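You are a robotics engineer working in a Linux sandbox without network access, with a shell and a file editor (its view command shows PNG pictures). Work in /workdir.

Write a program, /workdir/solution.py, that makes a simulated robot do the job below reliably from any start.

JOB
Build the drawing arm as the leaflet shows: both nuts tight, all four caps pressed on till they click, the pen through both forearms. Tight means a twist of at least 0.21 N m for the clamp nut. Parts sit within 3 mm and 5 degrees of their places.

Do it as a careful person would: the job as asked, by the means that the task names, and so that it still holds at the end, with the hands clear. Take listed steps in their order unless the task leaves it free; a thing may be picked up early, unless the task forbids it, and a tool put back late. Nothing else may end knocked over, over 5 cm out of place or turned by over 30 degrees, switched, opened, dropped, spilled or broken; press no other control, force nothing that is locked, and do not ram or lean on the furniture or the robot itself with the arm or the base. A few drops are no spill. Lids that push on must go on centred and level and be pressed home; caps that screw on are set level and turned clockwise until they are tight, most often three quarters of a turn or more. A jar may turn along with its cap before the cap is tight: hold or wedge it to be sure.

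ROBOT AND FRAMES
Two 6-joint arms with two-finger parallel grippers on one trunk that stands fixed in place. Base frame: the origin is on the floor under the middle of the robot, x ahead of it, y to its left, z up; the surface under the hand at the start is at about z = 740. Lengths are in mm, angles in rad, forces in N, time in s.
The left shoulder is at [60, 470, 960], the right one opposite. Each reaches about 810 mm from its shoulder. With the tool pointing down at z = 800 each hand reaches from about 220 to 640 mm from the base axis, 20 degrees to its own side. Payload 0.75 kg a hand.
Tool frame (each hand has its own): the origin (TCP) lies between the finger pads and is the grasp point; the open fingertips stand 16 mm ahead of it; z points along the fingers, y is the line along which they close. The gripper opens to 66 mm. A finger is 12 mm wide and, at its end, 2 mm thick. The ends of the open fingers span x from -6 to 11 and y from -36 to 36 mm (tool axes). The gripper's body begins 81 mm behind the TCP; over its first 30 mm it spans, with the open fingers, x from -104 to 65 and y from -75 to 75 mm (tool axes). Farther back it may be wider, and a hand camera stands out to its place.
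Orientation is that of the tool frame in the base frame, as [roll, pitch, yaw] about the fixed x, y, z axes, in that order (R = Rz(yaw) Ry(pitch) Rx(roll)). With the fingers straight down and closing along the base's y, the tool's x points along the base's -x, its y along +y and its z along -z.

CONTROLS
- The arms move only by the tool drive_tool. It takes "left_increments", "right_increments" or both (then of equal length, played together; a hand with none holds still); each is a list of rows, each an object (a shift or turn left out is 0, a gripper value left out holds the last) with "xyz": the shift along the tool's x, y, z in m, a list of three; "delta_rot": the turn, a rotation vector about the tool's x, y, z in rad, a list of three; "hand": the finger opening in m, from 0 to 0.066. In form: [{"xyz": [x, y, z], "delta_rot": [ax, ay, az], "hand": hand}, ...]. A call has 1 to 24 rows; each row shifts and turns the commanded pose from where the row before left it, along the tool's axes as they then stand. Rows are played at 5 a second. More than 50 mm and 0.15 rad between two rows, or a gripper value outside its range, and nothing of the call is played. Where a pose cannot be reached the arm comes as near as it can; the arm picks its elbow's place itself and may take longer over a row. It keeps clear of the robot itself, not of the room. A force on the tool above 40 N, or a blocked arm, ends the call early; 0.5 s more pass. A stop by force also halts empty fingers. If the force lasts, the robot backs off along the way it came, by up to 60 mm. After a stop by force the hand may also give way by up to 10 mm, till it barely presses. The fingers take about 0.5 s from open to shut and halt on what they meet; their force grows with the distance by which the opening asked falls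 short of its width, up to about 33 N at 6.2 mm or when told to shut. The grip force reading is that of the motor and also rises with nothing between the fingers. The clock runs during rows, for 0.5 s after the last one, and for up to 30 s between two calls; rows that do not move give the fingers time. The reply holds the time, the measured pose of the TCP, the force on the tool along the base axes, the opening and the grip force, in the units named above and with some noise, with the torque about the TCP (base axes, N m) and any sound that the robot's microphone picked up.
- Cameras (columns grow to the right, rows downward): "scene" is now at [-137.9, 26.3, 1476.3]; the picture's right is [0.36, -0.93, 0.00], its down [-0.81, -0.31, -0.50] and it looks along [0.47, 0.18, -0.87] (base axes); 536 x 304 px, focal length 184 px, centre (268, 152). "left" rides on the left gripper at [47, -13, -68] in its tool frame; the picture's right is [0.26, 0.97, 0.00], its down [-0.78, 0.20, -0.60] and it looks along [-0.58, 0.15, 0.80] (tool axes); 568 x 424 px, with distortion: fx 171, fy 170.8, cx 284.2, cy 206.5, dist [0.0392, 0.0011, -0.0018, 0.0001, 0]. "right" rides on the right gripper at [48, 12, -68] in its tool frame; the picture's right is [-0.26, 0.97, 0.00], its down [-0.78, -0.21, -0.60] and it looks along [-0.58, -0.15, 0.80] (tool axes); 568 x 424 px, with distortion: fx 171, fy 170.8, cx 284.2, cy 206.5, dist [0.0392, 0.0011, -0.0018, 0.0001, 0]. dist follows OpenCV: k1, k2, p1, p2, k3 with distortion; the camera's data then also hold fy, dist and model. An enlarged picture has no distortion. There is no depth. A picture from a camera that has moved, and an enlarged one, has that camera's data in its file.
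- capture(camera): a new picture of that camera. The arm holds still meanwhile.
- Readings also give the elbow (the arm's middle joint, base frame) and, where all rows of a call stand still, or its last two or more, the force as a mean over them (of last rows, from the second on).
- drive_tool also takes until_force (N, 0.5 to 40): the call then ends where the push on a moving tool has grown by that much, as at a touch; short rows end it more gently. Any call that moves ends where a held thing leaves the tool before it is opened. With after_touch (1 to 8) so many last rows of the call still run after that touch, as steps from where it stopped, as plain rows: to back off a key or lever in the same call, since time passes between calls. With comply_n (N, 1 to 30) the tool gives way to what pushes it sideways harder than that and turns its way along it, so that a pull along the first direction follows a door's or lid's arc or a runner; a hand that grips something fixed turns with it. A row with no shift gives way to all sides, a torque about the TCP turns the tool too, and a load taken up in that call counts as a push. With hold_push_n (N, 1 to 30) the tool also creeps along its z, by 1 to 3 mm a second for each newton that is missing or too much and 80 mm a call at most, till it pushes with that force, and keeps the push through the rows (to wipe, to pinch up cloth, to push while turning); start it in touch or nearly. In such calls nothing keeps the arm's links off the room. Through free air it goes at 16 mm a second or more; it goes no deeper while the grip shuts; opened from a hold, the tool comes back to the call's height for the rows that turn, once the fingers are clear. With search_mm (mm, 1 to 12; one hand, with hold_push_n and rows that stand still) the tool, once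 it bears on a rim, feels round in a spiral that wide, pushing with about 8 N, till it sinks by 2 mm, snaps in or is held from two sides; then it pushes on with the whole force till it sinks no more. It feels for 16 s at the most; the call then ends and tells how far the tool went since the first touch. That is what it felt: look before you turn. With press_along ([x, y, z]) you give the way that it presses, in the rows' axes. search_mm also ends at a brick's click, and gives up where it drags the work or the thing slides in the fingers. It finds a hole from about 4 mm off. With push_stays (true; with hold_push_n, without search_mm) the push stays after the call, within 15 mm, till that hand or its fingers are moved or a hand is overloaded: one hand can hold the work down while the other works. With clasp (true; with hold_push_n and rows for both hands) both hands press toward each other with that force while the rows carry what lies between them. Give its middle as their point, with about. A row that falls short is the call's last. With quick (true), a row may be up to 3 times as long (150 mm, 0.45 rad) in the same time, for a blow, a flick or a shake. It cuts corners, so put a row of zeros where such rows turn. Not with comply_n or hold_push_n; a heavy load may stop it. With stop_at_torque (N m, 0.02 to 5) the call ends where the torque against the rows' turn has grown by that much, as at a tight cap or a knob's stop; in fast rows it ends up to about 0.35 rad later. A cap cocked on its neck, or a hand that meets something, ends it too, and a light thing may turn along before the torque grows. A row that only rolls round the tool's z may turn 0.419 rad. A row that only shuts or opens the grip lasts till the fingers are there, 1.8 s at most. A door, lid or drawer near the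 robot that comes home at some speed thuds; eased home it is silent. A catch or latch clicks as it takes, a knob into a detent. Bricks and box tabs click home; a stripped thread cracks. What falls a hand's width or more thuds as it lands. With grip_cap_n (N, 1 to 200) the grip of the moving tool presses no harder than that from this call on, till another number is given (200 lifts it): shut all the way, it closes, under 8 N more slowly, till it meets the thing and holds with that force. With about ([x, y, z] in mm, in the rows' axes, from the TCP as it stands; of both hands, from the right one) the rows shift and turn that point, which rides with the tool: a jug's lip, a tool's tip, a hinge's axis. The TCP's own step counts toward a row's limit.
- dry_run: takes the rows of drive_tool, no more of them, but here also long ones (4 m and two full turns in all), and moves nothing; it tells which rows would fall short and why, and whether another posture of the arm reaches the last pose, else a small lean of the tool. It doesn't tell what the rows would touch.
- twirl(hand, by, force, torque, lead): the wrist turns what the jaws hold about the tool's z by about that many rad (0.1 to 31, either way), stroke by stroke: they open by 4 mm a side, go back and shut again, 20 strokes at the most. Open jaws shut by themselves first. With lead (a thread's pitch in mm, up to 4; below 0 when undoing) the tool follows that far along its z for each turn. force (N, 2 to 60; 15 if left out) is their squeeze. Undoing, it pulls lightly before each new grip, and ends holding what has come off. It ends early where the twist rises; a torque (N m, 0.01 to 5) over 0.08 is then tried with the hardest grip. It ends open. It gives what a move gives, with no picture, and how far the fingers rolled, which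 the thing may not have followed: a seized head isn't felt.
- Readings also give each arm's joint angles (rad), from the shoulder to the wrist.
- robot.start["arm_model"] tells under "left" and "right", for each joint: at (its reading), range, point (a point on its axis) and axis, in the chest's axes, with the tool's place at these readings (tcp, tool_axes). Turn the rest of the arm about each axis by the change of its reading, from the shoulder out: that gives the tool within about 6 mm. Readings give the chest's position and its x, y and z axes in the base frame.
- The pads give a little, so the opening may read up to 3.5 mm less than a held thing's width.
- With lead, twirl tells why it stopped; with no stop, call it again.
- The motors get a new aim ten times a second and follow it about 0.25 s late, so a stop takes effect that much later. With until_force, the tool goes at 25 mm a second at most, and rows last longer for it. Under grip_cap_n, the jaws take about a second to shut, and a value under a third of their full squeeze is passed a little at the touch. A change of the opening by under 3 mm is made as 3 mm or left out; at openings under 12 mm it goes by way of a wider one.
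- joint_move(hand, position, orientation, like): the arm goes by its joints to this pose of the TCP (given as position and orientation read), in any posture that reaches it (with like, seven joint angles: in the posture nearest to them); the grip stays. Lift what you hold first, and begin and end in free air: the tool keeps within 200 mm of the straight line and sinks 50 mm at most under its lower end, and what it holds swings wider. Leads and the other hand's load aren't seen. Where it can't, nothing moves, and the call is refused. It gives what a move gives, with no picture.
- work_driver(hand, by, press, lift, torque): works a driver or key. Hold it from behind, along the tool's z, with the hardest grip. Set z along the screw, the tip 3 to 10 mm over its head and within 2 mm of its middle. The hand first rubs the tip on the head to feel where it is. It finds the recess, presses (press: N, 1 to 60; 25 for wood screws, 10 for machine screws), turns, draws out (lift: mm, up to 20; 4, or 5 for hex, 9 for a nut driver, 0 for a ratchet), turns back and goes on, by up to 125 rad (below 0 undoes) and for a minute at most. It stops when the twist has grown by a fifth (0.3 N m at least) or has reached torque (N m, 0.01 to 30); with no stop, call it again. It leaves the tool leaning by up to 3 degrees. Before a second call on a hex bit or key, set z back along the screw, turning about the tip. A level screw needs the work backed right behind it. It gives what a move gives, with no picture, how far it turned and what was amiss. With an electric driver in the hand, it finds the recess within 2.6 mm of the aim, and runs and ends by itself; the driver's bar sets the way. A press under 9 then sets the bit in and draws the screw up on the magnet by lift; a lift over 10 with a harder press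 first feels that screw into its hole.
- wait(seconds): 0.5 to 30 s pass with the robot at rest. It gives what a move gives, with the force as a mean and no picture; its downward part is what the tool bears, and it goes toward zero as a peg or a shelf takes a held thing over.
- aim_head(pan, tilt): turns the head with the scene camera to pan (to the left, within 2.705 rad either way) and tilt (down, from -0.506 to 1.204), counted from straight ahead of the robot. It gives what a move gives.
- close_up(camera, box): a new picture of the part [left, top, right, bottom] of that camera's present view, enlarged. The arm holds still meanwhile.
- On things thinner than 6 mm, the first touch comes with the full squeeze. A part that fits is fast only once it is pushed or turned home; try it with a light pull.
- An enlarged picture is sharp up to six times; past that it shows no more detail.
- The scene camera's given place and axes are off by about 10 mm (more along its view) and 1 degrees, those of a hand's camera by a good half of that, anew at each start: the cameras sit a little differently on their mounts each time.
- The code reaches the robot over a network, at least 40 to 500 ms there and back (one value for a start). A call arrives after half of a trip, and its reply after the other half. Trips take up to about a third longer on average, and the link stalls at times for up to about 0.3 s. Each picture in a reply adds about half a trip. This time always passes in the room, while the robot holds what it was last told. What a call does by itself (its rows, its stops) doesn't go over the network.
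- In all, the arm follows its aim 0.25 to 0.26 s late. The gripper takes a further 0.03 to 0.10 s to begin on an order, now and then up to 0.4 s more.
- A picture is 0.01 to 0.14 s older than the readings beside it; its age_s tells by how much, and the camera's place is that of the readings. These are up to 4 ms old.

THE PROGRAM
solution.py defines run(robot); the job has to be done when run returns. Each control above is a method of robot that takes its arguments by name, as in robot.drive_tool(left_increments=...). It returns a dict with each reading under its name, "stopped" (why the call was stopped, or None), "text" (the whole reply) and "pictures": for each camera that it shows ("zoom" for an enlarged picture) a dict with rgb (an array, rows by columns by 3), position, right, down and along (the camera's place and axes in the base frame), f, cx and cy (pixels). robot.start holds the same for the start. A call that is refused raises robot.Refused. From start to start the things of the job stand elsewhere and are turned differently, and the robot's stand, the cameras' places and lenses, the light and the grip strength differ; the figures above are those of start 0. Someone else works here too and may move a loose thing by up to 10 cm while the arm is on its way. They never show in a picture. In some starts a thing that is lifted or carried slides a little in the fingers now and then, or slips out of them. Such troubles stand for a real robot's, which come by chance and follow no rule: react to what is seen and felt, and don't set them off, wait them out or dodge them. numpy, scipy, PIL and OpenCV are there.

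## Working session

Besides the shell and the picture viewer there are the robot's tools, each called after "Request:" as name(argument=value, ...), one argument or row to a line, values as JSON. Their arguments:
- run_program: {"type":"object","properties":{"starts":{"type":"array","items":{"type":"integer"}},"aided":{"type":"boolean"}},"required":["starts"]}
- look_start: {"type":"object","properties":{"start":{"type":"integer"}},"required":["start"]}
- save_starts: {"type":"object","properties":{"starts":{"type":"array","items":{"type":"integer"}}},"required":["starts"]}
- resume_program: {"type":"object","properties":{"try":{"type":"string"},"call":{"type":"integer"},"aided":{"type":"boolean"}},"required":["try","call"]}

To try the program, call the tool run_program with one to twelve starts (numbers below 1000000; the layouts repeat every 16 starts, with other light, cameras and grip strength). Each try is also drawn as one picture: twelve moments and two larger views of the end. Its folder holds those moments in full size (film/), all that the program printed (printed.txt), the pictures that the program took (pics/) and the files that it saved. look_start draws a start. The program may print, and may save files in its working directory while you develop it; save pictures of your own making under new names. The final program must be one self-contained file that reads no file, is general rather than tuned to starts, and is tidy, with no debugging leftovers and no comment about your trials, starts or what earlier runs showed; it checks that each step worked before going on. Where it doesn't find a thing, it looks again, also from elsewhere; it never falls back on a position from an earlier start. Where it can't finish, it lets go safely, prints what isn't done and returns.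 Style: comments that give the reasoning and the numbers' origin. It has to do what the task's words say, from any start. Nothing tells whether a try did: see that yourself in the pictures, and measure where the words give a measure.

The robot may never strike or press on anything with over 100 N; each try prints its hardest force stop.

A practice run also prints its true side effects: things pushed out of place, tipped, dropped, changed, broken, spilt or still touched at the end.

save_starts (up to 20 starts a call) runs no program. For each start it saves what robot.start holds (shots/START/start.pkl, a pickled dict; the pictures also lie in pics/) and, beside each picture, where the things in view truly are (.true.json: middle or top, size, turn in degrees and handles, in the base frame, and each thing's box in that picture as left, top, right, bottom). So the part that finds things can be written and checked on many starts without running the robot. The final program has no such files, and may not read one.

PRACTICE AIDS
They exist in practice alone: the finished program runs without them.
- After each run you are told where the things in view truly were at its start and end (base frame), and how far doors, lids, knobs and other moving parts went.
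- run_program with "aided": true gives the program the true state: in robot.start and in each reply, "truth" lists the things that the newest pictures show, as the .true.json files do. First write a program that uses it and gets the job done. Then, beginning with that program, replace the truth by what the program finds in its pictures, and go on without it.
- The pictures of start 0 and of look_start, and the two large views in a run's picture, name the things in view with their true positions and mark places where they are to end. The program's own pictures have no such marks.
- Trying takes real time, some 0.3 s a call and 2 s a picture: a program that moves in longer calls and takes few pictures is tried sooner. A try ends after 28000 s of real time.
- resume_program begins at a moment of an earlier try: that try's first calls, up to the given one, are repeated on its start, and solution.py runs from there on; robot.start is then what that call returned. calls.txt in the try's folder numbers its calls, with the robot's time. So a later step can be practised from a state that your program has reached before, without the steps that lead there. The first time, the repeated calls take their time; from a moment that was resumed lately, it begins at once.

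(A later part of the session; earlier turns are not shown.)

```bash
cd /workdir && ls && wc -l src/*.py && ls runs | grep 032
```

```text
an1.py
an10.py
an11.py
an12.py
an13.py
an14.py
an15.py
an16.py
an17.py
an18.py
an19.py
an2.py
an20.py
an21.py
an22.py
an23.py
an24.py
an25.py
an26.py
an3.py
an30.py
an31.py
an32.py
an33.py
an34.py
an35.py
an36.py
an37.py
an38.py
an39.py
an4.py
an40.py
an41.py
an42.py
an43.py
an44.py
an45.py
an46.py
an47.py
an48.py
an49.py
an5.py
an50.py
an51.py
an6.py
an60.py
an61.py
an62.py
an63.py
an64.py
an65.py
an66.py
an67.py
an68.py
an69.py
an7.py
an70.py
an71.py
an72.py
an8.py
an9.py
ba0.py
build.py
dev.py
e10.py
e11.py
e12.py
e13.py
e14.py
e15.py
e16.py
e17.py
e2.py
e3.py
e4.py
e5.py
e6.py
e7.py
e8.py
e9.py
ed.py
final.py
last.sh
lg.sh
lib0.py
lib1.py
m_base.py
m_parts.py
mock.py
mockall.sh
mont.py
old_chain.py
pics
plot.py
rec.pkl
runs
shots
solution.py
src
src_025
src_026
src_030
src_031
start0
t
tri.py
v
   254 src/a_geom.py
   208 src/b_vision.py
   189 src/c_kit.py
   374 src/d_arm.py
    56 src/e_calibrate.py
   304 src/f_world.py
   254 src/g_plan.py
   330 src/h_work.py
   595 src/i_build.py
  2564 total
032_start65
032_start66
032_start67
032_start69
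032_start70
032_start71
032_start73
032_start74
032_start76
032_start77
032_start78
032_start79
```

```bash
cd /workdir && grep -n -i "ring" runs/032_start69/log.txt | head -60; echo ------; tail -40 runs/032_start69/log.txt
```

```text
3:58 TASK bring the base within reach
10:79 inspect ring 0.45 [8.0 23.5 11.5 25.7 14.5 -83.1]
11:80 inspect ring 0.63 [4.5 1.6 1.2 -39.8 -9.7 167.6]
12:80 TROUBLE bring the base within reach: the ring is not where it was 
14:89 TASK bring the base within reach
15:93 inspect ring 0.45 [11.9 13.9 12.2 -39.0 2.1 82.1]
16:94 inspect ring 0.62 [-6.9 -0.5 -0.6 -8.6 27.1 -7.1]
17:94 TROUBLE bring the base within reach: the ring is not where it was 
19:103 TASK bring the base within reach
23:116 CHECKPOINT bring the base within reach t 388 cpu 179
336:606 TASK fit the right ring
337:613 inspect ring 0.87 [1.5 -2.4 0.4 -0.4 0.4 4.8]
341:626 load ring 0.89 [0.1 0.1 -0.3 -0.0 -0.1 -0.1] 0.89
358:641 CHECKPOINT fit the right ring t 1705 cpu 236
383:671 TASK fit the left ring
384:677 inspect ring 0.42 [11.1 25.2 -5.5 -27.0 41.3 88.4]
385:678 inspect ring 0.50 [-0.2 6.8 -0.3 -0.1 -0.2 7.3]
386:678 TROUBLE fit the left ring: the ring is not where it was 
388:687 TASK fit the left ring
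389:690 inspect ring 0.87 [-0.9 0.3 -0.5 0.0 -0.6 -1.2]
390:692 inspect ring 0.90 [-0.2 0.2 0.2 0.0 -0.4 0.0]
391:694 inspect ring 0.92 [0.0 -0.1 0.4 0.0 -0.3 0.1]
392:696 inspect ring 0.87 [0.1 0.1 0.2 0.0 -0.2 0.0]
393:696 TROUBLE fit the left ring: no way was found to take the ring 
395:704 TASK fit the left ring
396:708 inspect ring 0.87 [-0.2 -0.1 -0.1 0.0 -0.1 0.0]
397:710 inspect ring 0.87 [-0.2 0.2 -0.0 0.0 -0.0 -0.0]
398:712 inspect ring 0.86 [-0.0 0.1 0.5 0.0 -0.2 0.2]
399:714 inspect ring 0.86 [0.3 -0.2 -0.4 0.0 -0.0 -0.2]
400:714 TROUBLE fit the left ring: no way was found to take the ring 
402:722 TASK fit the left ring
403:725 inspect ring 0.92 [-0.1 -0.1 0.2 0.0 -0.0 0.1]
404:727 inspect ring 0.87 [0.0 0.2 -0.3 -0.0 0.0 -0.1]
405:729 inspect ring 0.86 [-0.1 -0.3 -0.3 -0.0 0.0 -0.1]
406:731 inspect ring 0.90 [-0.2 0.1 0.6 0.0 -0.0 0.2]
407:731 TROUBLE fit the left ring: no way was found to take the ring 
409:740 TASK fit the left ring
410:743 inspect ring 0.88 [0.2 -0.0 0.1 -0.0 0.1 -0.1]
411:745 inspect ring 0.85 [0.1 0.1 -0.4 -0.0 0.0 -0.1]
412:747 inspect ring 0.87 [-0.2 0.0 0.2 -0.0 0.1 0.1]
413:749 inspect ring 0.87 [0.1 0.1 0.5 0.0 -0.1 0.0]
414:749 TROUBLE fit the left ring: no way was found to take the ring 
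416:757 TASK fit the left ring
417:760 inspect ring 0.85 [-0.2 -0.2 -0.6 -0.0 0.1 -0.1]
418:763 inspect ring 0.88 [0.3 0.0 -0.2 0.0 -0.0 0.0]
419:765 inspect ring 0.85 [0.1 -0.1 -0.1 0.0 -0.0 -0.0]
420:767 inspect ring 0.87 [-0.2 0.2 0.5 0.0 -0.0 0.1]
421:767 TROUBLE fit the left ring: no way was found to take the ring 
------
671 CHECKPOINT fit the footed forearm t 1767 cpu 241
671 TASK fit the left ring
677 inspect ring 0.42 [11.1 25.2 -5.5 -27.0 41.3 88.4]
678 inspect ring 0.50 [-0.2 6.8 -0.3 -0.1 -0.2 7.3]
678 TROUBLE fit the left ring: the ring is not where it was 
687 survey [385.4 1.6] 1.77
687 TASK fit the left ring
690 inspect ring 0.87 [-0.9 0.3 -0.5 0.0 -0.6 -1.2]
692 inspect ring 0.90 [-0.2 0.2 0.2 0.0 -0.4 0.0]
694 inspect ring 0.92 [0.0 -0.1 0.4 0.0 -0.3 0.1]
696 inspect ring 0.87 [0.1 0.1 0.2 0.0 -0.2 0.0]
696 TROUBLE fit the left ring: no way was found to take the ring 
704 survey [385.6 1.5] 1.77
704 TASK fit the left ring
708 inspect ring 0.87 [-0.2 -0.1 -0.1 0.0 -0.1 0.0]
710 inspect ring 0.87 [-0.2 0.2 -0.0 0.0 -0.0 -0.0]
712 inspect ring 0.86 [-0.0 0.1 0.5 0.0 -0.2 0.2]
714 inspect ring 0.86 [0.3 -0.2 -0.4 0.0 -0.0 -0.2]
714 TROUBLE fit the left ring: no way was found to take the ring 
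722 survey [385.6 1.5] 1.80
722 TASK fit the left ring
725 inspect ring 0.92 [-0.1 -0.1 0.2 0.0 -0.0 0.1]
727 inspect ring 0.87 [0.0 0.2 -0.3 -0.0 0.0 -0.1]
729 inspect ring 0.86 [-0.1 -0.3 -0.3 -0.0 0.0 -0.1]
731 inspect ring 0.90 [-0.2 0.1 0.6 0.0 -0.0 0.2]
731 TROUBLE fit the left ring: no way was found to take the ring 
740 survey [385.5 1.5] 1.74
740 TASK fit the left ring
743 inspect ring 0.88 [0.2 -0.0 0.1 -0.0 0.1 -0.1]
745 inspect ring 0.85 [0.1 0.1 -0.4 -0.0 0.0 -0.1]
747 inspect ring 0.87 [-0.2 0.0 0.2 -0.0 0.1 0.1]
749 inspect ring 0.87 [0.1 0.1 0.5 0.0 -0.1 0.0]
749 TROUBLE fit the left ring: no way was found to take the ring 
757 survey [385.6 1.5] 1.77
757 TASK fit the left ring
760 inspect ring 0.85 [-0.2 -0.2 -0.6 -0.0 0.1 -0.1]
763 inspect ring 0.88 [0.3 0.0 -0.2 0.0 -0.0 0.0]
765 inspect ring 0.85 [0.1 -0.1 -0.1 0.0 -0.0 -0.0]
767 inspect ring 0.87 [-0.2 0.2 0.5 0.0 -0.0 0.1]
767 TROUBLE fit the left ring: no way was found to take the ring 
```

```bash
cd /workdir && head -30 runs/032_start69/log.txt; echo -----; grep -n "TROUBLE" runs/032_start*/log.txt | grep -v start69
```

```text
0 TASK find the kit
58 CHECKPOINT find the kit t 144 cpu 38
58 TASK bring the base within reach
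61 inspect shaft cap 0.97 [-2.3 -0.2 0.7 0.2 -0.0 -4.9]
65 settled 2 [-0.2 -0.7 0.1] push -0.02 bias [-0.7 7.3 -1.5 -0.9 1.3 -1.1]
69 grip 16.70 miss [1.1 -0.2 -0.8 -0.1 0.4 0.1]
72 load shaft cap 1.00 [0.4 -0.2 -0.0 -0.1 -0.2 0.0] 1.00
72 room 0.00 38.55 1.68
73 settled 1 [1.2 -1.1 2.0] push -0.41 bias [-1.2 8.4 2.8 0.2 -2.0 -2.5]
79 inspect ring 0.45 [8.0 23.5 11.5 25.7 14.5 -83.1]
80 inspect ring 0.63 [4.5 1.6 1.2 -39.8 -9.7 167.6]
80 TROUBLE bring the base within reach: the ring is not where it was 
89 survey [477.1 -48.7] -0.23
89 TASK bring the base within reach
93 inspect ring 0.45 [11.9 13.9 12.2 -39.0 2.1 82.1]
94 inspect ring 0.62 [-6.9 -0.5 -0.6 -8.6 27.1 -7.1]
94 TROUBLE bring the base within reach: the ring is not where it was 
103 survey [477.1 -48.7] -0.23
103 TASK bring the base within reach
107 base 0.94 [-0.3 -0.6 0.2 -0.1 -0.2 -0.1]
109 settled 2 [-0.1 1.5 1.7] push -0.84 bias [-2.9 9.0 -0.1 1.6 0.7 -0.9]
116 base 0.93 [-0.3 -0.0 0.0 -0.1 -0.2 0.2]
116 CHECKPOINT bring the base within reach t 388 cpu 179
116 TASK fit the left servo
122 inspect servo 0.87 [-2.2 -0.4 0.3 -0.2 0.5 -1.1]
124 settled 1 [0.2 -0.3 0.0] push 2.84 bias [-1.6 6.9 5.7 0.9 -4.2 -3.5]
127 grip 38.80 miss [0.7 0.1 0.3 -0.0 -0.1 -0.0]
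128 move left True 1.05 lean 10.00 [0.0 0.0 20.0] 56 56
132 load servo 0.59 [0.2 0.1 0.9 -0.1 0.3 0.0] 0.59
132 base 0.95 [-0.3 0.8 0.4 -0.1 0.2 0.0]
-----
runs/032_start70/log.txt:52:172 TROUBLE fit the right servo: the servo has turned in the hand 
runs/032_start73/log.txt:6:64 TROUBLE bring the base within reach: the servo is not where it was 
runs/032_start73/log.txt:39:137 TROUBLE fit the right servo: the servo is not where it was 
runs/032_start73/log.txt:432:749 TROUBLE fit the footed forearm: the footed forearm does not go on 
runs/032_start73/log.txt:504:864 TROUBLE fit the plain forearm: the right arm was stopped: stopped in row 7 (right hand): the held thing left the tool; the commanded pose is now the measured one 
runs/032_start74/log.txt:82:198 TROUBLE fit the slate: the left arm was stopped: stopped in row 7 (left hand): the held thing left the tool; the commanded pose is now the measured one 
runs/032_start74/log.txt:275:553 TROUBLE fit the right upper arm: the left arm was stopped: stopped in row 14 (left hand): the held thing left the tool; the commanded pose is now the measured one 
runs/032_start74/log.txt:288:597 TROUBLE fit the right upper arm: the right arm was stopped: stopped in row 4 (right hand): the held thing left the tool; the commanded pose is now the measured one 
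runs/032_start76/log.txt:80:223 TROUBLE fit the slate: the left arm was stopped: stopped in row 17 (left hand): the held thing left the tool; the commanded pose is now the measured one 
runs/032_start76/log.txt:122:297 TROUBLE fit the clamp bar: the clamp bar is not in its place 
runs/032_start76/log.txt:563:946 TROUBLE fit the pen: the pen is not in its place 
runs/032_start77/log.txt:76:213 TROUBLE fit the left servo: the servo has turned in the hand 
runs/032_start77/log.txt:161:329 TROUBLE fit the right servo: the servo has turned in the hand 
runs/032_start77/log.txt:305:580 TROUBLE fit the right nut: the right arm was stopped: stopped in row 5 (right hand): the held thing left the tool; the commanded pose is now the measured one 
runs/032_start77/log.txt:586:1012 TROUBLE fit the footed forearm: the footed forearm is not in its place 
runs/032_start78/log.txt:431:736 TROUBLE fit the left elbow cap: the left elbow cap is not in its place 
runs/032_start79/log.txt:106:287 TROUBLE fit the clamp bar: the right arm was stopped: stopped in row 4 (right hand): the held thing left the tool; the commanded pose is now the measured one 
runs/032_start79/log.txt:144:385 TROUBLE fit the left nut: the left arm was stopped: stopped in row 7 (left hand): the held thing left the tool; the commanded pose is now the measured one 
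runs/032_start79/log.txt:219:570 TROUBLE fit the right nut: no nut is to be seen 
runs/032_start79/log.txt:238:639 TROUBLE fit the right nut: no nut is to be seen 
runs/032_start79/log.txt:255:706 TROUBLE fit the right nut: no nut is to be seen 
runs/032_start79/log.txt:272:773 TROUBLE fit the right nut: no nut is to be seen 
runs/032_start79/log.txt:289:840 TROUBLE fit the right nut: no nut is to be seen 
runs/032_start79/log.txt:308:909 TROUBLE fit the right nut: no nut is to be seen 
```

```bash
cd /workdir && cat src/i_build.py
```

```text
# ----------------------------------------------------------------------------------------------
# Building: the leaflet's steps, and how each part is brought to its seat.
# ----------------------------------------------------------------------------------------------

CAPS, FOREARMS = (SHAFT_CAP, ELBOW_CAP), (FOOTED, PLAIN)
PITCH = 1.25   # of the studs' thread, from how far a nut sinks in a turn
TIGHT = 0.37   # N m as read: the job's 0.21, the joint's friction, and a third to spare
STROKE = 5.8   # rad, nearly all that the last joint has
MOST_FAILURES, MOST_CALLS = 6, 1900  # of one task, and in all: twice what the job takes without a mishap


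class Step:
    """One part's place: its pose on the part that carries it (None: the base).

    entry: how high over that place the two first meet. home: how high the part stops when merely let down.
    """

    def __init__(self, name, kind, carrier, pose, entry, home=0.0):
        self.name, self.kind, self.carrier, self.pose, self.entry, self.home = name, kind, carrier, pose, entry, home
        self.part = None


def leaflet():
    """The steps in the leaflet's order. Heights follow from the parts' sizes."""
    sides = (('left', 1), ('right', -1))
    servos = [Step(f'{name} servo', SERVO, None, flat(*POCKET * [1, k], 10), 12) for name, k in sides]
    slate = Step('slate', SLATE, None, flat(SLATE_X, 0, 10, np.pi / 2), 4)
    bar = Step('clamp bar', BAR, None, flat(STUD[0], 0, 46, np.pi / 2), 23)
    nuts = [Step(f'{name} nut', NUT, None, flat(*STUD * [1, k], 54), 15, 7.5) for name, k in sides]
    left, right = uppers = [Step(f'{name} upper arm', UPPER_ARM, servo, flat(SHAFT_X, 0, 38, k * rad(135)), 22)
                            for (name, k), servo in zip(sides, servos)]
    shaft_caps = [Step(f'{name} shaft cap', SHAFT_CAP, servo, flat(SHAFT_X, 0, 52), 8, 2.5) for (name, _), servo in zip(sides, servos)]
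    layers = [Step('right ring', RING, right, flat(UPPER, 0, 8), 28), Step('footed forearm', FOOTED, left, flat(UPPER, 0, 8), 28),
              Step('left ring', RING, left, flat(UPPER, 0, 18), 18), Step('plain forearm', PLAIN, right, flat(UPPER, 0, 18), 18)]
    elbow_caps = [Step(f'{name} elbow cap', ELBOW_CAP, upper, flat(UPPER, 0, 28), 8, 3.5) for (name, _), upper in zip(sides, uppers)]
    pen = Step('pen', PEN, None, flat(0, 0, 16), 60)
    return servos + [slate, bar] + nuts + uppers + shaft_caps + layers + elbow_caps + [pen]


class Builder(Bench):
    def __init__(self, robot):
        super().__init__(robot)
        self.steps = leaflet()
        self.done = set()
        self.tasks = [('find the kit', self.set_up, None), ('bring the base within reach', self.bring_base_near, None)]
        nuts = [step for step in self.steps if step.kind is NUT]
        for step in self.steps:
            if step.kind is PEN:
                self.tasks += [(f'line up the {other.name}', self.line_up, other) for other in self.steps if other.kind in FOREARMS]
            self.tasks.append((f'fit the {step.name}', self.fit_part, step))
            if step.kind in CAPS:
                self.tasks.append((f'press the {step.name} home', self.press_again if step.kind is SHAFT_CAP else self.pinch, step))
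            if step in nuts:
                self.tasks.append((f'run the {step.name} down', self.run_down, step))
            if step in nuts[1:]:  # both are down before either is tightened, so that the bar lies level
                self.tasks += [(f'tighten the {nut.name}', self.tighten, nut) for nut in nuts[::-1]]

    def built(self, kind):
        return [step.part for step in self.steps if step.kind is kind and step.part]

    def unseat(self, step):
        step.part.seated, step.part = False, None
        self.done -= {name for name, _, other in self.tasks if other is step}

    def seat(self, step):
        """Where a step's part belongs, as things stand: straight under the point where it enters."""
        pose = (step.carrier.part.pose if step.carrier else self.world.base) @ step.pose
        place, yaw = at(pose, step.entry * Z) - step.entry * Z, yaw_of(pose)
        if step.kind in (*FOREARMS, PEN):
            # The forearms meet where the circles round the two elbows cross, on the slate's side.
            left, right = (at(upper.pose, [UPPER, 0, 18]) for upper in self.built(UPPER_ARM))
            meeting = (left + right) / 2 + cross(Z, unit(left - right)) * math.sqrt(FORE ** 2 - norm(left - right) ** 2 / 4)
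            if step.kind is PEN:  # its cone swings each forearm to that point
                return flat(*meeting[:2], place[2])
            yaw = angle_about(Z, X, meeting - place)
        if step.carrier and step.carrier.kind is UPPER_ARM:
            # An upper arm droops by a degree or two on its shaft, and its pin leans with it. A push leans it further,
            # which jams a part that leans less than the pin and frees one that leans more.
            return frame(place) @ turn(cross(Z, pose[:3, 2]) + rad(1.5) * pose[:3, 1]) @ turn(Z * yaw)
        return flat(*place, yaw)

    # ------------------------------------------------------------------------------ making room

    def bring_base_near(self, _):
        """Slides the base to where both hands reach all of it, as far as the mat and the stands allow."""
        world, (x, y) = self.world, self.world.mat[:2, 3]
        goal = flat(np.clip(402, x - 120, x), np.clip(0, y - 85, y + 87), MAT, yaw_of(world.mat))
        way = [moved(world.base, gap(world.base, goal) * share) for share in np.linspace(0, 1, 9)]

        def swept(points, margin):
            return np.any([(np.abs(at(inv(pose), points)[:, :2]) < np.array([117.5, 100]) + margin + 12).all(1) for pose in way], 0)

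        for part in world.loose():
            if not part.kind.stand and swept(at(part.pose, part.shape.corners), 0).any():
                self.put_aside(part, swept)
        self.drag_base(goal)

    def put_aside(self, part, keep_out):
        move = self.fetch(part, lambda: plan_stopover(self.arms, self.world, part, [], keep_out)[1])
        self.put_down(move.arm, move.put.pose, move.put.opening)
        part.pose = move.stopover

    def plan_swing(self, part, angle):
        return plan_move(self.arms, Terrain(self.world, part), part.kind, [part.pose], [part.pose @ turn(Z * angle)])

    def swing_round(self, move):
        """Turns the held forearm about the pin that it is on, and lets go."""
        move.arm.glide(move.put.pose @ inv(move.arm.load[1]), step=3, rest=2)
        self.release(move.arm, move.put.opening, 30)

    def clear_way(self, part, plan):
        """Moves the loose neighbour that keeps the hands from a part. The footed forearm is only swung round on its stand."""
        def helps(other, pose):
            other.pose, pose = pose, other.pose
            move, other.pose = plan(), pose
            return move

        for other in sorted(self.world.loose(), key=lambda other: norm(other.middle - part.middle))[1:4]:
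            if other.kind is FOOTED and self.world.on_peg(FOOTED, other.pose):
                terrain, beam = Terrain(self.world, other), FOOTED.shape.edges[FOOTED.shape.edges[:, 0] > 20, :3]
                for angle in (0.5, -0.5, 0.8, -0.8):
                    pose = other.pose @ turn(Z * angle)
                    if terrain.room(at(pose, beam), 10) > -2.5 and self.plan_swing(other, angle) and helps(other, pose):
                        return self.swing_round(self.fetch(other, lambda: self.plan_swing(other, angle), lift=0))
            elif other.kind is not PEN and helps(other, shift(z=-200) @ other.pose):
                return self.put_aside(other, lambda points, margin: np.linalg.norm(points - part.middle, axis=1) < margin + 110)

    def drag_base(self, goal):
        """Grips the base across a pocket and slides it slowly."""
        world, choices = self.world, []
        for arm, lean, yaw in itertools.product(self.arms, rad(np.arange(-45, 46, 5)), (0, np.pi)):
            hold = flat(POCKET[0] - 12, arm.sign * POCKET[1], 18, yaw) @ turn(Y * lean) @ DOWN @ frame(-PAD)
            choices.append((stance_cost(arm, world.base @ hold) + stance_cost(arm, goal @ hold), arm, hold))
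        cost, arm, hold = min(choices, key=score_of)
        if cost == np.inf:
            raise Trouble('the base is out of reach')
        self.travel(arm, shift(z=60) @ world.base @ hold, opening=42, rest=2)
        self.measure_base(arm)
        arm.settle(shift(z=16) @ world.base @ hold, 2)
        arm.descend(world.base @ hold)
        arm.grip(0)
        arm.glide(goal @ hold, step=5, rest=2)
        pose = arm.pose @ inv(hold)
        world.move_base(flat(*pose[:2, 3], MAT, yaw_of(pose)))
        self.lift(arm, 60, opening=42, wait=4)
        self.measure_base(arm)

    def measure_base(self, arm):
        self.fit_base([arm.look(at(self.world.base, [POCKET[0], 0, 20])[None], 80)], at(self.world.base, [POCKET[0], 0, 20]))

    def fit_base(self, views, point, load=()):
        """Finds the base, which slides at a touch, anew. It is fitted turning about the point that matters most."""
        world, known, offset = self.world, self.world.base, frame(-point) @ self.world.base
        held, found = (self.busy.load or [])[:1], []
        for afar in (False, True):
            world.move_base(known)
            world.move_base(sweep(views[0], [(BASE, known, 0), *world.riders()], point, load) @ known if afar else
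                            slide(views[0], BASE, known, 8, [*load, *world.riders()])[1])
            blockers = [*load] + [(part.shape, part.pose, 1.0) for part in world.parts
                                  if norm(part.middle - point) < 170 and part not in held]
            pose, share, _ = fit([(view, BASE, offset, blockers) for view in views], world.base @ inv(offset),
                                 (5, 5, 0.7, 0.004, 0.004, 0.08), (12, 8, 4, 3))
            note('base', views[0], [(BASE, pose @ offset, blockers)], share, gap(known, pose @ offset))
            found.append((share, pose @ offset))
            if share > 0.72:  # a right fit nearly always finds that many of its edges
                break
        share, pose = max(found, key=score_of)
        world.move_base(pose if share > 0.55 else known)
        if share <= 0.55:
            raise Trouble('the base is not where it was')

    # ------------------------------------------------------------------------------ fetching

    def fetch(self, part, plan, step=None, lift=14):
        """Looks at a part, plans with what the look showed, and picks it up. Returns the move.

        For a step's part, neighbours in the way are moved, and one found in its place is left there (no move).
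        """
        move = plan()
        for _ in range(4):
            # Where the far view allows no plan, a close one may.
            arm, tool = (move.arm, move.take.tool) if move else self.vantage(part)
            before = part.pose
            sharp = self.inspect(arm, part, tool)
            # A shaft cap is never left, since it is pressed on in the same grip.
            if step and sharp and step.kind is not SHAFT_CAP and norm(gap(part.pose, self.seat(step))[:3]) < 20:
                with contextlib.suppress(Trouble):
                    self.measure_seat(arm, step, [arm.look(part.middle[None], 70)])
                if self.in_place(step, part):
                    return None
            move = plan()
            if step and sharp and not move:
                self.clear_way(part, plan)
                move = plan()
            elif move and sharp and move.arm is arm and norm(at(before, part.kind.middle) - part.middle) < 25:
                self.take(part, move)
                if lift:
                    self.lift(arm, lift)
                return move
        raise Trouble(f'no way was found to take the {part.kind.name}')

    def vantage(self, part):
        """An arm and a pose of its hand to look at a part from."""
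        poses = [frame(part.middle + 25 * Z) @ turn(Z * yaw) @ turn(Y * lean) @ DOWN
                 for yaw in np.arange(12) * np.pi / 6 for lean in (-0.8, -0.4, 0, 0.4, 0.7)]
        return min(itertools.product(self.arms, poses), key=lambda choice: min(stance_cost(*choice), 9 + choice[0].strain(choice[1])))

    def plan_for(self, step, part):
        """The next move for a part: straight to its seat, or to a stopover where that is much the easier."""
        seats = [self.seat(step)]
        move = plan_carry(self.arms, Terrain(self.world, part), part, seats)
        if move is None or move.cost > 2.2:
            cost, stopover = plan_stopover(self.arms, self.world, part, seats)
            if stopover and (move is None or cost - stopover.cost < move.put.cost + move.grasp.cost - 0.5):
                return stopover
        return move

    def choose(self, step):
        """Of the loose parts of a kind, one that is in the way at the seat, or else the one on the seat's side."""
        if not any(part.kind is step.kind for part in self.world.loose()):
            self.search(step.kind)
        place = self.seat(step)[:3, 3]
        side = np.sign(at(inv(self.world.base), place)[1])
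        return max((part for part in self.world.loose() if part.kind is step.kind),
                   key=lambda part: side * part.middle[1] + 2000 * (norm((part.middle - place)[:2]) < part.kind.radius + 10))

    def search(self, kind):
        """Looks with the hands' cameras for a part that the head's camera has not found, round the base first."""
        world = self.world
        for x, y in [(60, 70), (60, -70), (-90, 90), (-90, -90), (170, 70), (170, -70),
                     (100, 290), (-110, 290), (100, -290), (-110, -290), (-20, 480), (-20, -480), (230, 320), (230, -320)]:
            spot = Part(kind, world.base @ shift(x, y, 70))
            arm, tool = self.vantage(spot)
            self.travel(arm, arm.raised(tool, MAT + 170), opening=66, rest=2)
            view = arm.look(spot.middle[None] * [1, 1, 0] + MAT * Z, 120)
            others = world.akin(spot)
            found = [identify(view, world, kind, patch) for patch in patches(view, world, kind) if not claimed(view, world, patch, others)]
            found = [(score, pose) for score, pose in found if score > (0.55 if kind is SERVO else 0.65)]
            note('search', view, [(kind.shape, pose) for _, pose in found], kind.name, [score for score, _ in found])
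            if found:
                return world.parts.append(Part(kind, max(found, key=score_of)[1]))
        raise Trouble(f'no {kind.name} is to be seen')

    def fit_part(self, step):
        part = self.choose(step)
        for _ in range(6):
            move = self.fetch(part, lambda: self.plan_for(step, part), step)
            if move:
                say('move', move.arm.side, move.stopover is None, round(move.cost, 2), 'lean', np.degrees(np.arcsin(move.put.tool[2, 0])), move.grasp.middle, move.take.opening, move.put.opening)
                if move.stopover is not None:
                    self.put_down(move.arm, move.put.pose, move.put.opening)
< truncated lines 252-321 >
... for pose in poses), key=score_of)
        note('after', views[1], [(part.shape, part.pose, blockers)], score, part.pose[:3, 3] - seat[:3, 3], np.degrees([tilt_of(part.pose), wrap(yaw_of(part.pose) - yaw_of(seat), 2 * np.pi / part.kind.fold)]))
        if step.kind is not SHAFT_CAP and not (score > (0.45 if step.kind in (SERVO, PEN) else 0.62) and self.in_place(step, part)):
            raise Trouble(f'the {step.name} is not in its place')

    def in_place(self, step, part):
        """Whether a part is on its seat. The fits leave it under a millimetre of play, so one that has missed lies
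        far too high or far aside; the limits are the camera's errors. A slate that has missed rests on a 4 mm guide."""
        seat = self.seat(step)
        off = part.pose[:3, 3] - seat[:3, 3]
        yaw = abs(wrap(yaw_of(part.pose) - yaw_of(seat), 2 * np.pi / step.kind.fold)) * (step.kind.fold < 24)
        if step.kind is SLATE and at(part.pose, part.shape.corners)[:, 2].max() > seat[2, 3] + 6 + 2.6:
            return False
        return (norm(off[:2]) < (3.5 if step.kind is PEN else 5) and -4 < off[2] < step.home + 3 and tilt_of(part.pose) < rad(6)
                and yaw < rad(7))

    def press(self, arm, snaps):
        """Presses the held cap, harder by steps, until it clicks."""
        push, steps = arm.winding(3.5, arm.load[1][:3, 3]), 0
        while steps < 9 and self.link.count('snap') == snaps:
            arm.nudge([push * k / 2 for k in (1, 2)], rest=2)
            steps += 1
            say('press', steps, arm.pose[:3, 3], arm.push, self.link.count('snap') - snaps)
        arm.nudge([-push * steps * k / 2 for k in (1, 2)])
        return self.link.count('snap') > snaps

    def all_clicked(self):
        """Whether every cap that is on has clicked: one snaps as it goes home, and pops as it comes loose."""
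        return self.link.count('snap') - self.link.count('pop') >= len(self.built(SHAFT_CAP) + self.built(ELBOW_CAP))

    def suspects(self, step):
        """The other caps that are on and may be the loose one."""
        return [other for name, _, other in self.undone() if name.startswith('press') and other.part and other is not step]

    def press_again(self, step):
        """Presses a shaft cap that has been levered loose back home, where it sits."""
        if self.all_clicked() or not step.part:
            return
        part, snaps = step.part, self.link.count('snap')
        self.unseat(step)
        # It is held high up, so that the fingertips do not come down on the upper arm.
        move = self.fetch(part, lambda: plan_move(self.arms, Terrain(self.world, part), part.kind, *[[shift(z=3) @ part.pose]] * 2), lift=0)
        say('loose cap at', part.pose[:3, 3] - self.seat(step)[:3, 3])
        on_shaft = self.in_place(step, part)
        clicked = on_shaft and self.press(move.arm, snaps)
        self.release(move.arm, move.put.opening, 30)
        part.pose = shift(z=-3) @ part.pose
        if not (clicked or on_shaft and self.suspects(step)):
            raise Trouble(f'the {step.name} does not click')
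        part.seated, step.part = True, part
        self.done.add(f'fit the {step.name}')

    def pinch(self, step):
        """Presses an elbow cap home between the fingers. A push from above would lever the upper arm off its shaft."""
        if self.all_clicked():
            return
        self.park()
        arm, tool = plan_pinch(self.arms, self.world, step.carrier.part)
        ready, bias, snaps = tool @ shift(z=-STAND_OFF), arm.bias, self.link.count('snap')
        high = shift(z=PINCH_HEIGHT - ready[2, 3]) @ ready
        say('pinch', arm.side, tool[:3, 3], np.degrees(arm.angles_for(tool)).tolist(), tool[:3, 2] * 10)
        arm.sync(arm.angles_for(high))
        try:
            arm.glide(shift(z=20) @ ready, opening=66, grip_cap_n=200)
            arm.settle(ready, 2)
            tool = self.sight_elbow(arm, step) @ tool
            arm.glide(tool, step=5, rest=2)
            for _ in range(2):
                arm.point_at(tool)
                arm.grip(0, rows=7)
                say('pinched', arm.opening, arm.miss(tool, PAD)[:3], self.link.count('snap') - snaps)
                note('pinch', arm.look(at(tool, PAD)[None], 40), [])
                arm.grip(66)
                if self.link.count('snap') > snaps:
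                    return
            if not self.suspects(step):
                self.world.failed.append(ready)
                raise Trouble(f'the {step.name} does not click')
        finally:
            arm.glide(ready, step=6, opening=66, wait=3)
            say('backed', arm.miss(ready, PAD)[:3])
            arm.glide(high)
            arm.bias = bias
            arm.sync(self.park_angles(arm))

    def sight_elbow(self, arm, step):
        """The shift by which the camera finds an elbow away from where it was expected in this unusual posture."""
        upper, cap = step.carrier.part, step.part
        cap.pose = upper.pose @ step.pose @ shift(z=step.home)
        view = arm.look(np.vstack([at(part.pose, part.shape.corners) for part in (upper, cap)]), 8)
        pivot = frame(at(upper.pose, [UPPER, 0, STACK / 2]))
        sights = [(view, other.part.shape, inv(pivot) @ other.part.pose, self.world.blockers(other.part.middle, other.part))
                  for other in self.steps if step.carrier in (other, other.carrier) and other.part]
        starts = [slide(view, shape, pivot @ offset, 8, blockers, level=False)[1] @ inv(offset) for _, shape, offset, blockers in sights]
        pose, share, _ = max((fit(sights, start, (3, 3, 3, 0.004, 0.004, 0.004), (12, 8, 4, 3), pivot) for start in starts), key=lambda found: found[1])
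        caps = [refine([view], cap.kind, shift(z=z) @ pose @ inv(pivot) @ cap.pose, (), 2) for z in (-3.5, -1.5, 0, 1.5)]
        score = max(likeness(view, cap.kind, found, ()) for found in caps)
        note('elbow', view, [(shape, pose @ offset, blockers) for _, shape, offset, blockers in sights], share, score, gap(pivot, pose))
        if score < 0.55:
            self.unseat(step)
        if share < 0.35 or not step.part:
            raise Trouble(f'the {step.name} is not where it was')
        return frame(pose[:3, 3] - pivot[:3, 3])

    def line_up(self, step):
        """Swings a forearm that has crept round its pin back, until its far hole is within reach of the pen's cone."""
        part = step.part
        for _ in range(4):
            arm, tool = self.vantage(Part(RING, part.pose @ shift(x=60)))
            points = at(part.pose, part.shape.edges[::7, :3])
            self.travel(arm, self.viewpoint(arm, tool, 50, points), opening=66, rest=2)
            view = arm.look(points, 35)
            self.fit_base([view], part.middle)
            blockers = self.world.blockers(part.middle, part)
            slid = sorted((slide(view, part.shape, part.pose @ turn(Z * yaw), 2, blockers) for yaw in np.arange(-20, 21) * 0.03), key=score_of)
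            poses = [refine([view], part.kind, pose, blockers) for pose in [part.pose] + [pose for _, pose in slid[-2:]]]
            score, part.pose = max(((likeness(view, part.kind, pose, blockers), pose) for pose in poses), key=score_of)
            askew = wrap(yaw_of(self.seat(step)) - yaw_of(part.pose))
            note('forearm', view, [(part.shape, part.pose, blockers)], score, np.degrees(askew), part.pose[:3, 3] - self.seat(step)[:3, 3])
            if score > 0.5 and abs(askew) < rad(1.9):
                return
            move = score > 0.5 and self.plan_swing(part, askew)
            if not move:
                break
            self.take(part, move)
            self.swing_round(move)
        raise Trouble(f'the {step.name} is askew')

    # ------------------------------------------------------------------------------ the nuts

    def over_nut(self, arm, nut):
        """The hand's pose with its axis through a nut, as upright as the arm's reach allows, wound back for a stroke."""
        middle = at(nut.pose, [0, 0, 9])
        outward = unit((middle - arm.chain.shoulder) * [1, 1, 0])
        for lean in rad(np.arange(0, 25, 0.5)):
            pose = frame(middle) @ turn(cross(outward, Z) * lean) @ DOWN @ shift(z=-12 - 10 * lean)
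            if arm.chain.stretch(frame(-arm.offset) @ pose) < STRETCH + 3:
                break
        return arm.pose_at(np.r_[arm.angles_for(pose)[:5], -arm.chain.clockwise * STROKE / 2])

    def measure_nut(self, arm, step):
        """How high a nut is over its seat. Its place also tells how the base has crept; after more than a little, that is looked at."""
        part = step.part
        for again in (True, False):
            view = arm.look(at(part.pose, part.shape.corners), 14)
            blockers = self.world.blockers(part.middle, part)
            starts = [slide(view, part.shape, shift(z=z) @ part.pose, 6)[1] for z in (0, -3)]
            poses = [refine([view], NUT, start, blockers, 4, 0.01, (16, 12, 8, 4, 3)) for start in starts]
            score, pose = max(((likeness(view, NUT, pose, blockers), pose) for pose in poses), key=score_of)
            off = pose[:3, 3] - self.seat(step)[:3, 3]
            note('nut', view, [(part.shape, pose)], score, off, np.degrees(pose[:2, 2]))
            if score > 0.55 and norm(off[:2]) < (2.5 if again else 12) and -4 < off[2] < 12:
                self.world.move_base(shift(*off[:2]) @ self.world.base)
                part.pose = flat(*pose[:3, 3])
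                return off[2]
            if again:
                self.measure_base(arm)
        self.unseat(step)
        raise Trouble(f'the {step.name} is not on its stud')

    def reach_nut(self, step):
        """Brings the nearer hand round a nut, open and centred. Returns the arm and the nut's height."""
        arm = min(self.arms, key=lambda arm: norm(arm.chain.shoulder - step.part.middle))
        above = shift(z=18) @ self.over_nut(arm, step.part)
        if self.busy is not arm or norm(gap(arm.pose, above) / [15, 15, 15, 0.2, 0.2, 0.2]) > 1:
            self.travel(arm, above, opening=42, rest=2)
        height = self.measure_nut(arm, step)
        tool = shift(z=0.7) @ self.over_nut(arm, step.part)
        for _ in range(3):
            arm.settle(shift(z=9) @ tool, 1.4, 12 * Z)
            arm.descend(tool, 12 * Z)
            say('reach', arm.miss(tool, 12 * Z)[:3], 'lean', np.degrees(np.arccos(-tool[2, 2])))
            if arm.miss(tool, 12 * Z)[2] < 3.5 + height / 2:  # any lower, and the fingertips would sweep into the bar
                return arm, height
            self.lift(arm, 15)
        raise Trouble(f'the hand does not come to rest round the {step.name}')

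    def leave_nut(self, arm):
        """Opens and rises before rolling back: the hand sags during a stroke, and would sweep the base along."""
        self.lift(arm, 20, opening=42, wait=4, grip_cap_n=200)
        arm.roll(-STROKE / 2 - arm.wrist)

    def run_down(self, step):
        """Turns a nut down stroke by stroke, with a light grip that gives where the two axes differ."""
        for _ in range(14):
            arm, height = self.reach_nut(step)
            arm.grip(0, grip_cap_n=8, rows=6)
            stopped, turned = arm.wind(STROKE, 0.4, 0.1)
            self.leave_nut(arm)
            step.part.pose = shift(z=-PITCH * turned / (2 * np.pi)) @ step.part.pose
            if stopped and height - PITCH * turned / (2 * np.pi) < 1.2:
                return
        raise Trouble(f'the {step.name} does not go down')

    def tighten(self, step):
        """Turns a nut slowly with the full grip, and then by hairs, until the wrist stands still under the twist."""
        for _ in range(3):
            arm, height = self.reach_nut(step)
            if height > 2:
                break
            arm.grip(0)
            tight = False
            for _ in range(14):
                if tight or arm.wrist > STROKE / 2 - 0.6:
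                    break
                if arm.wind(0.45, 0.02, 0.3 - np.clip(arm.torque - 0.05, 0, 0.2))[0]:
                    tight = self.strain_nut(arm) and arm.opening > 24
            self.leave_nut(arm)
            if tight:
                return
        self.done.discard(f'run the {step.name} down')
        raise Trouble(f'the {step.name} is not tight')

    def strain_nut(self, arm):
        """Winds the wrist up like a spring (15 N m / rad) against a nut. Returns whether the nut has borne the twist."""
        for _ in range(5):
            arm.roll(np.clip((TIGHT + 0.03 - arm.torque) / 15, 0.005, 0.02), 0.007)
            say('strain', arm.torque, np.degrees(arm.wrist), arm.opening)
            if arm.torque > TIGHT:
                return True
        return False

    # ------------------------------------------------------------------------------ the whole job

    def undone(self):
        return [task for task in self.tasks if task[0] not in self.done]

    def recover(self):
        """Frees the hand and takes a fresh look at the table."""
        if self.busy:
            self.world.failed.append(self.busy.pose)
            self.free_hand(self.busy)
        if 'find the kit' in self.done:
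            self.survey()

    def build(self):
        """Works through the tasks in their order. One that fails is tried anew from what the cameras then show."""
        failures, muddled = collections.Counter(), False
        while self.undone() and max(failures.values(), default=0) < MOST_FAILURES and self.link.calls < MOST_CALLS:
            (name, work, step), pops = self.undone()[0], self.link.count('pop')
            try:
                if muddled:
                    self.recover()
                muddled = False
                say('TASK', name)
                work(step)
                self.done.add(name)
                checkpoint(self, name)
            except (Trouble, ValueError, IndexError) as trouble:  # the latter two where a picture shows nothing to fit
                say('TROUBLE', name + ':', trouble, '' if isinstance(trouble, Trouble) else traceback.format_exc(limit=-3))
                print(f'Could not {name}: {trouble}.')
                failures[name] += 1
                muddled = True
            if self.link.count('pop') > pops:  # a push has levered some cap loose
                self.done -= {name for name, _, _ in self.tasks if name.startswith('press')}

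    def withdraw(self):
        """Leaves both hands empty and clear of the work."""
        for _ in range(3):
            with contextlib.suppress(Trouble):
                if self.busy and self.undone():
                    self.free_hand(self.busy)
                self.park()
                return
        print('A hand could not be drawn back.')


def run(robot):
    builder = Builder(robot)
    try:
        builder.build()
    finally:
        builder.withdraw()
    undone = [name for name, _, _ in builder.undone()]
    print('Not done: ' + '; '.join(undone) + '.' if undone else 'The drawing arm is built.')
```

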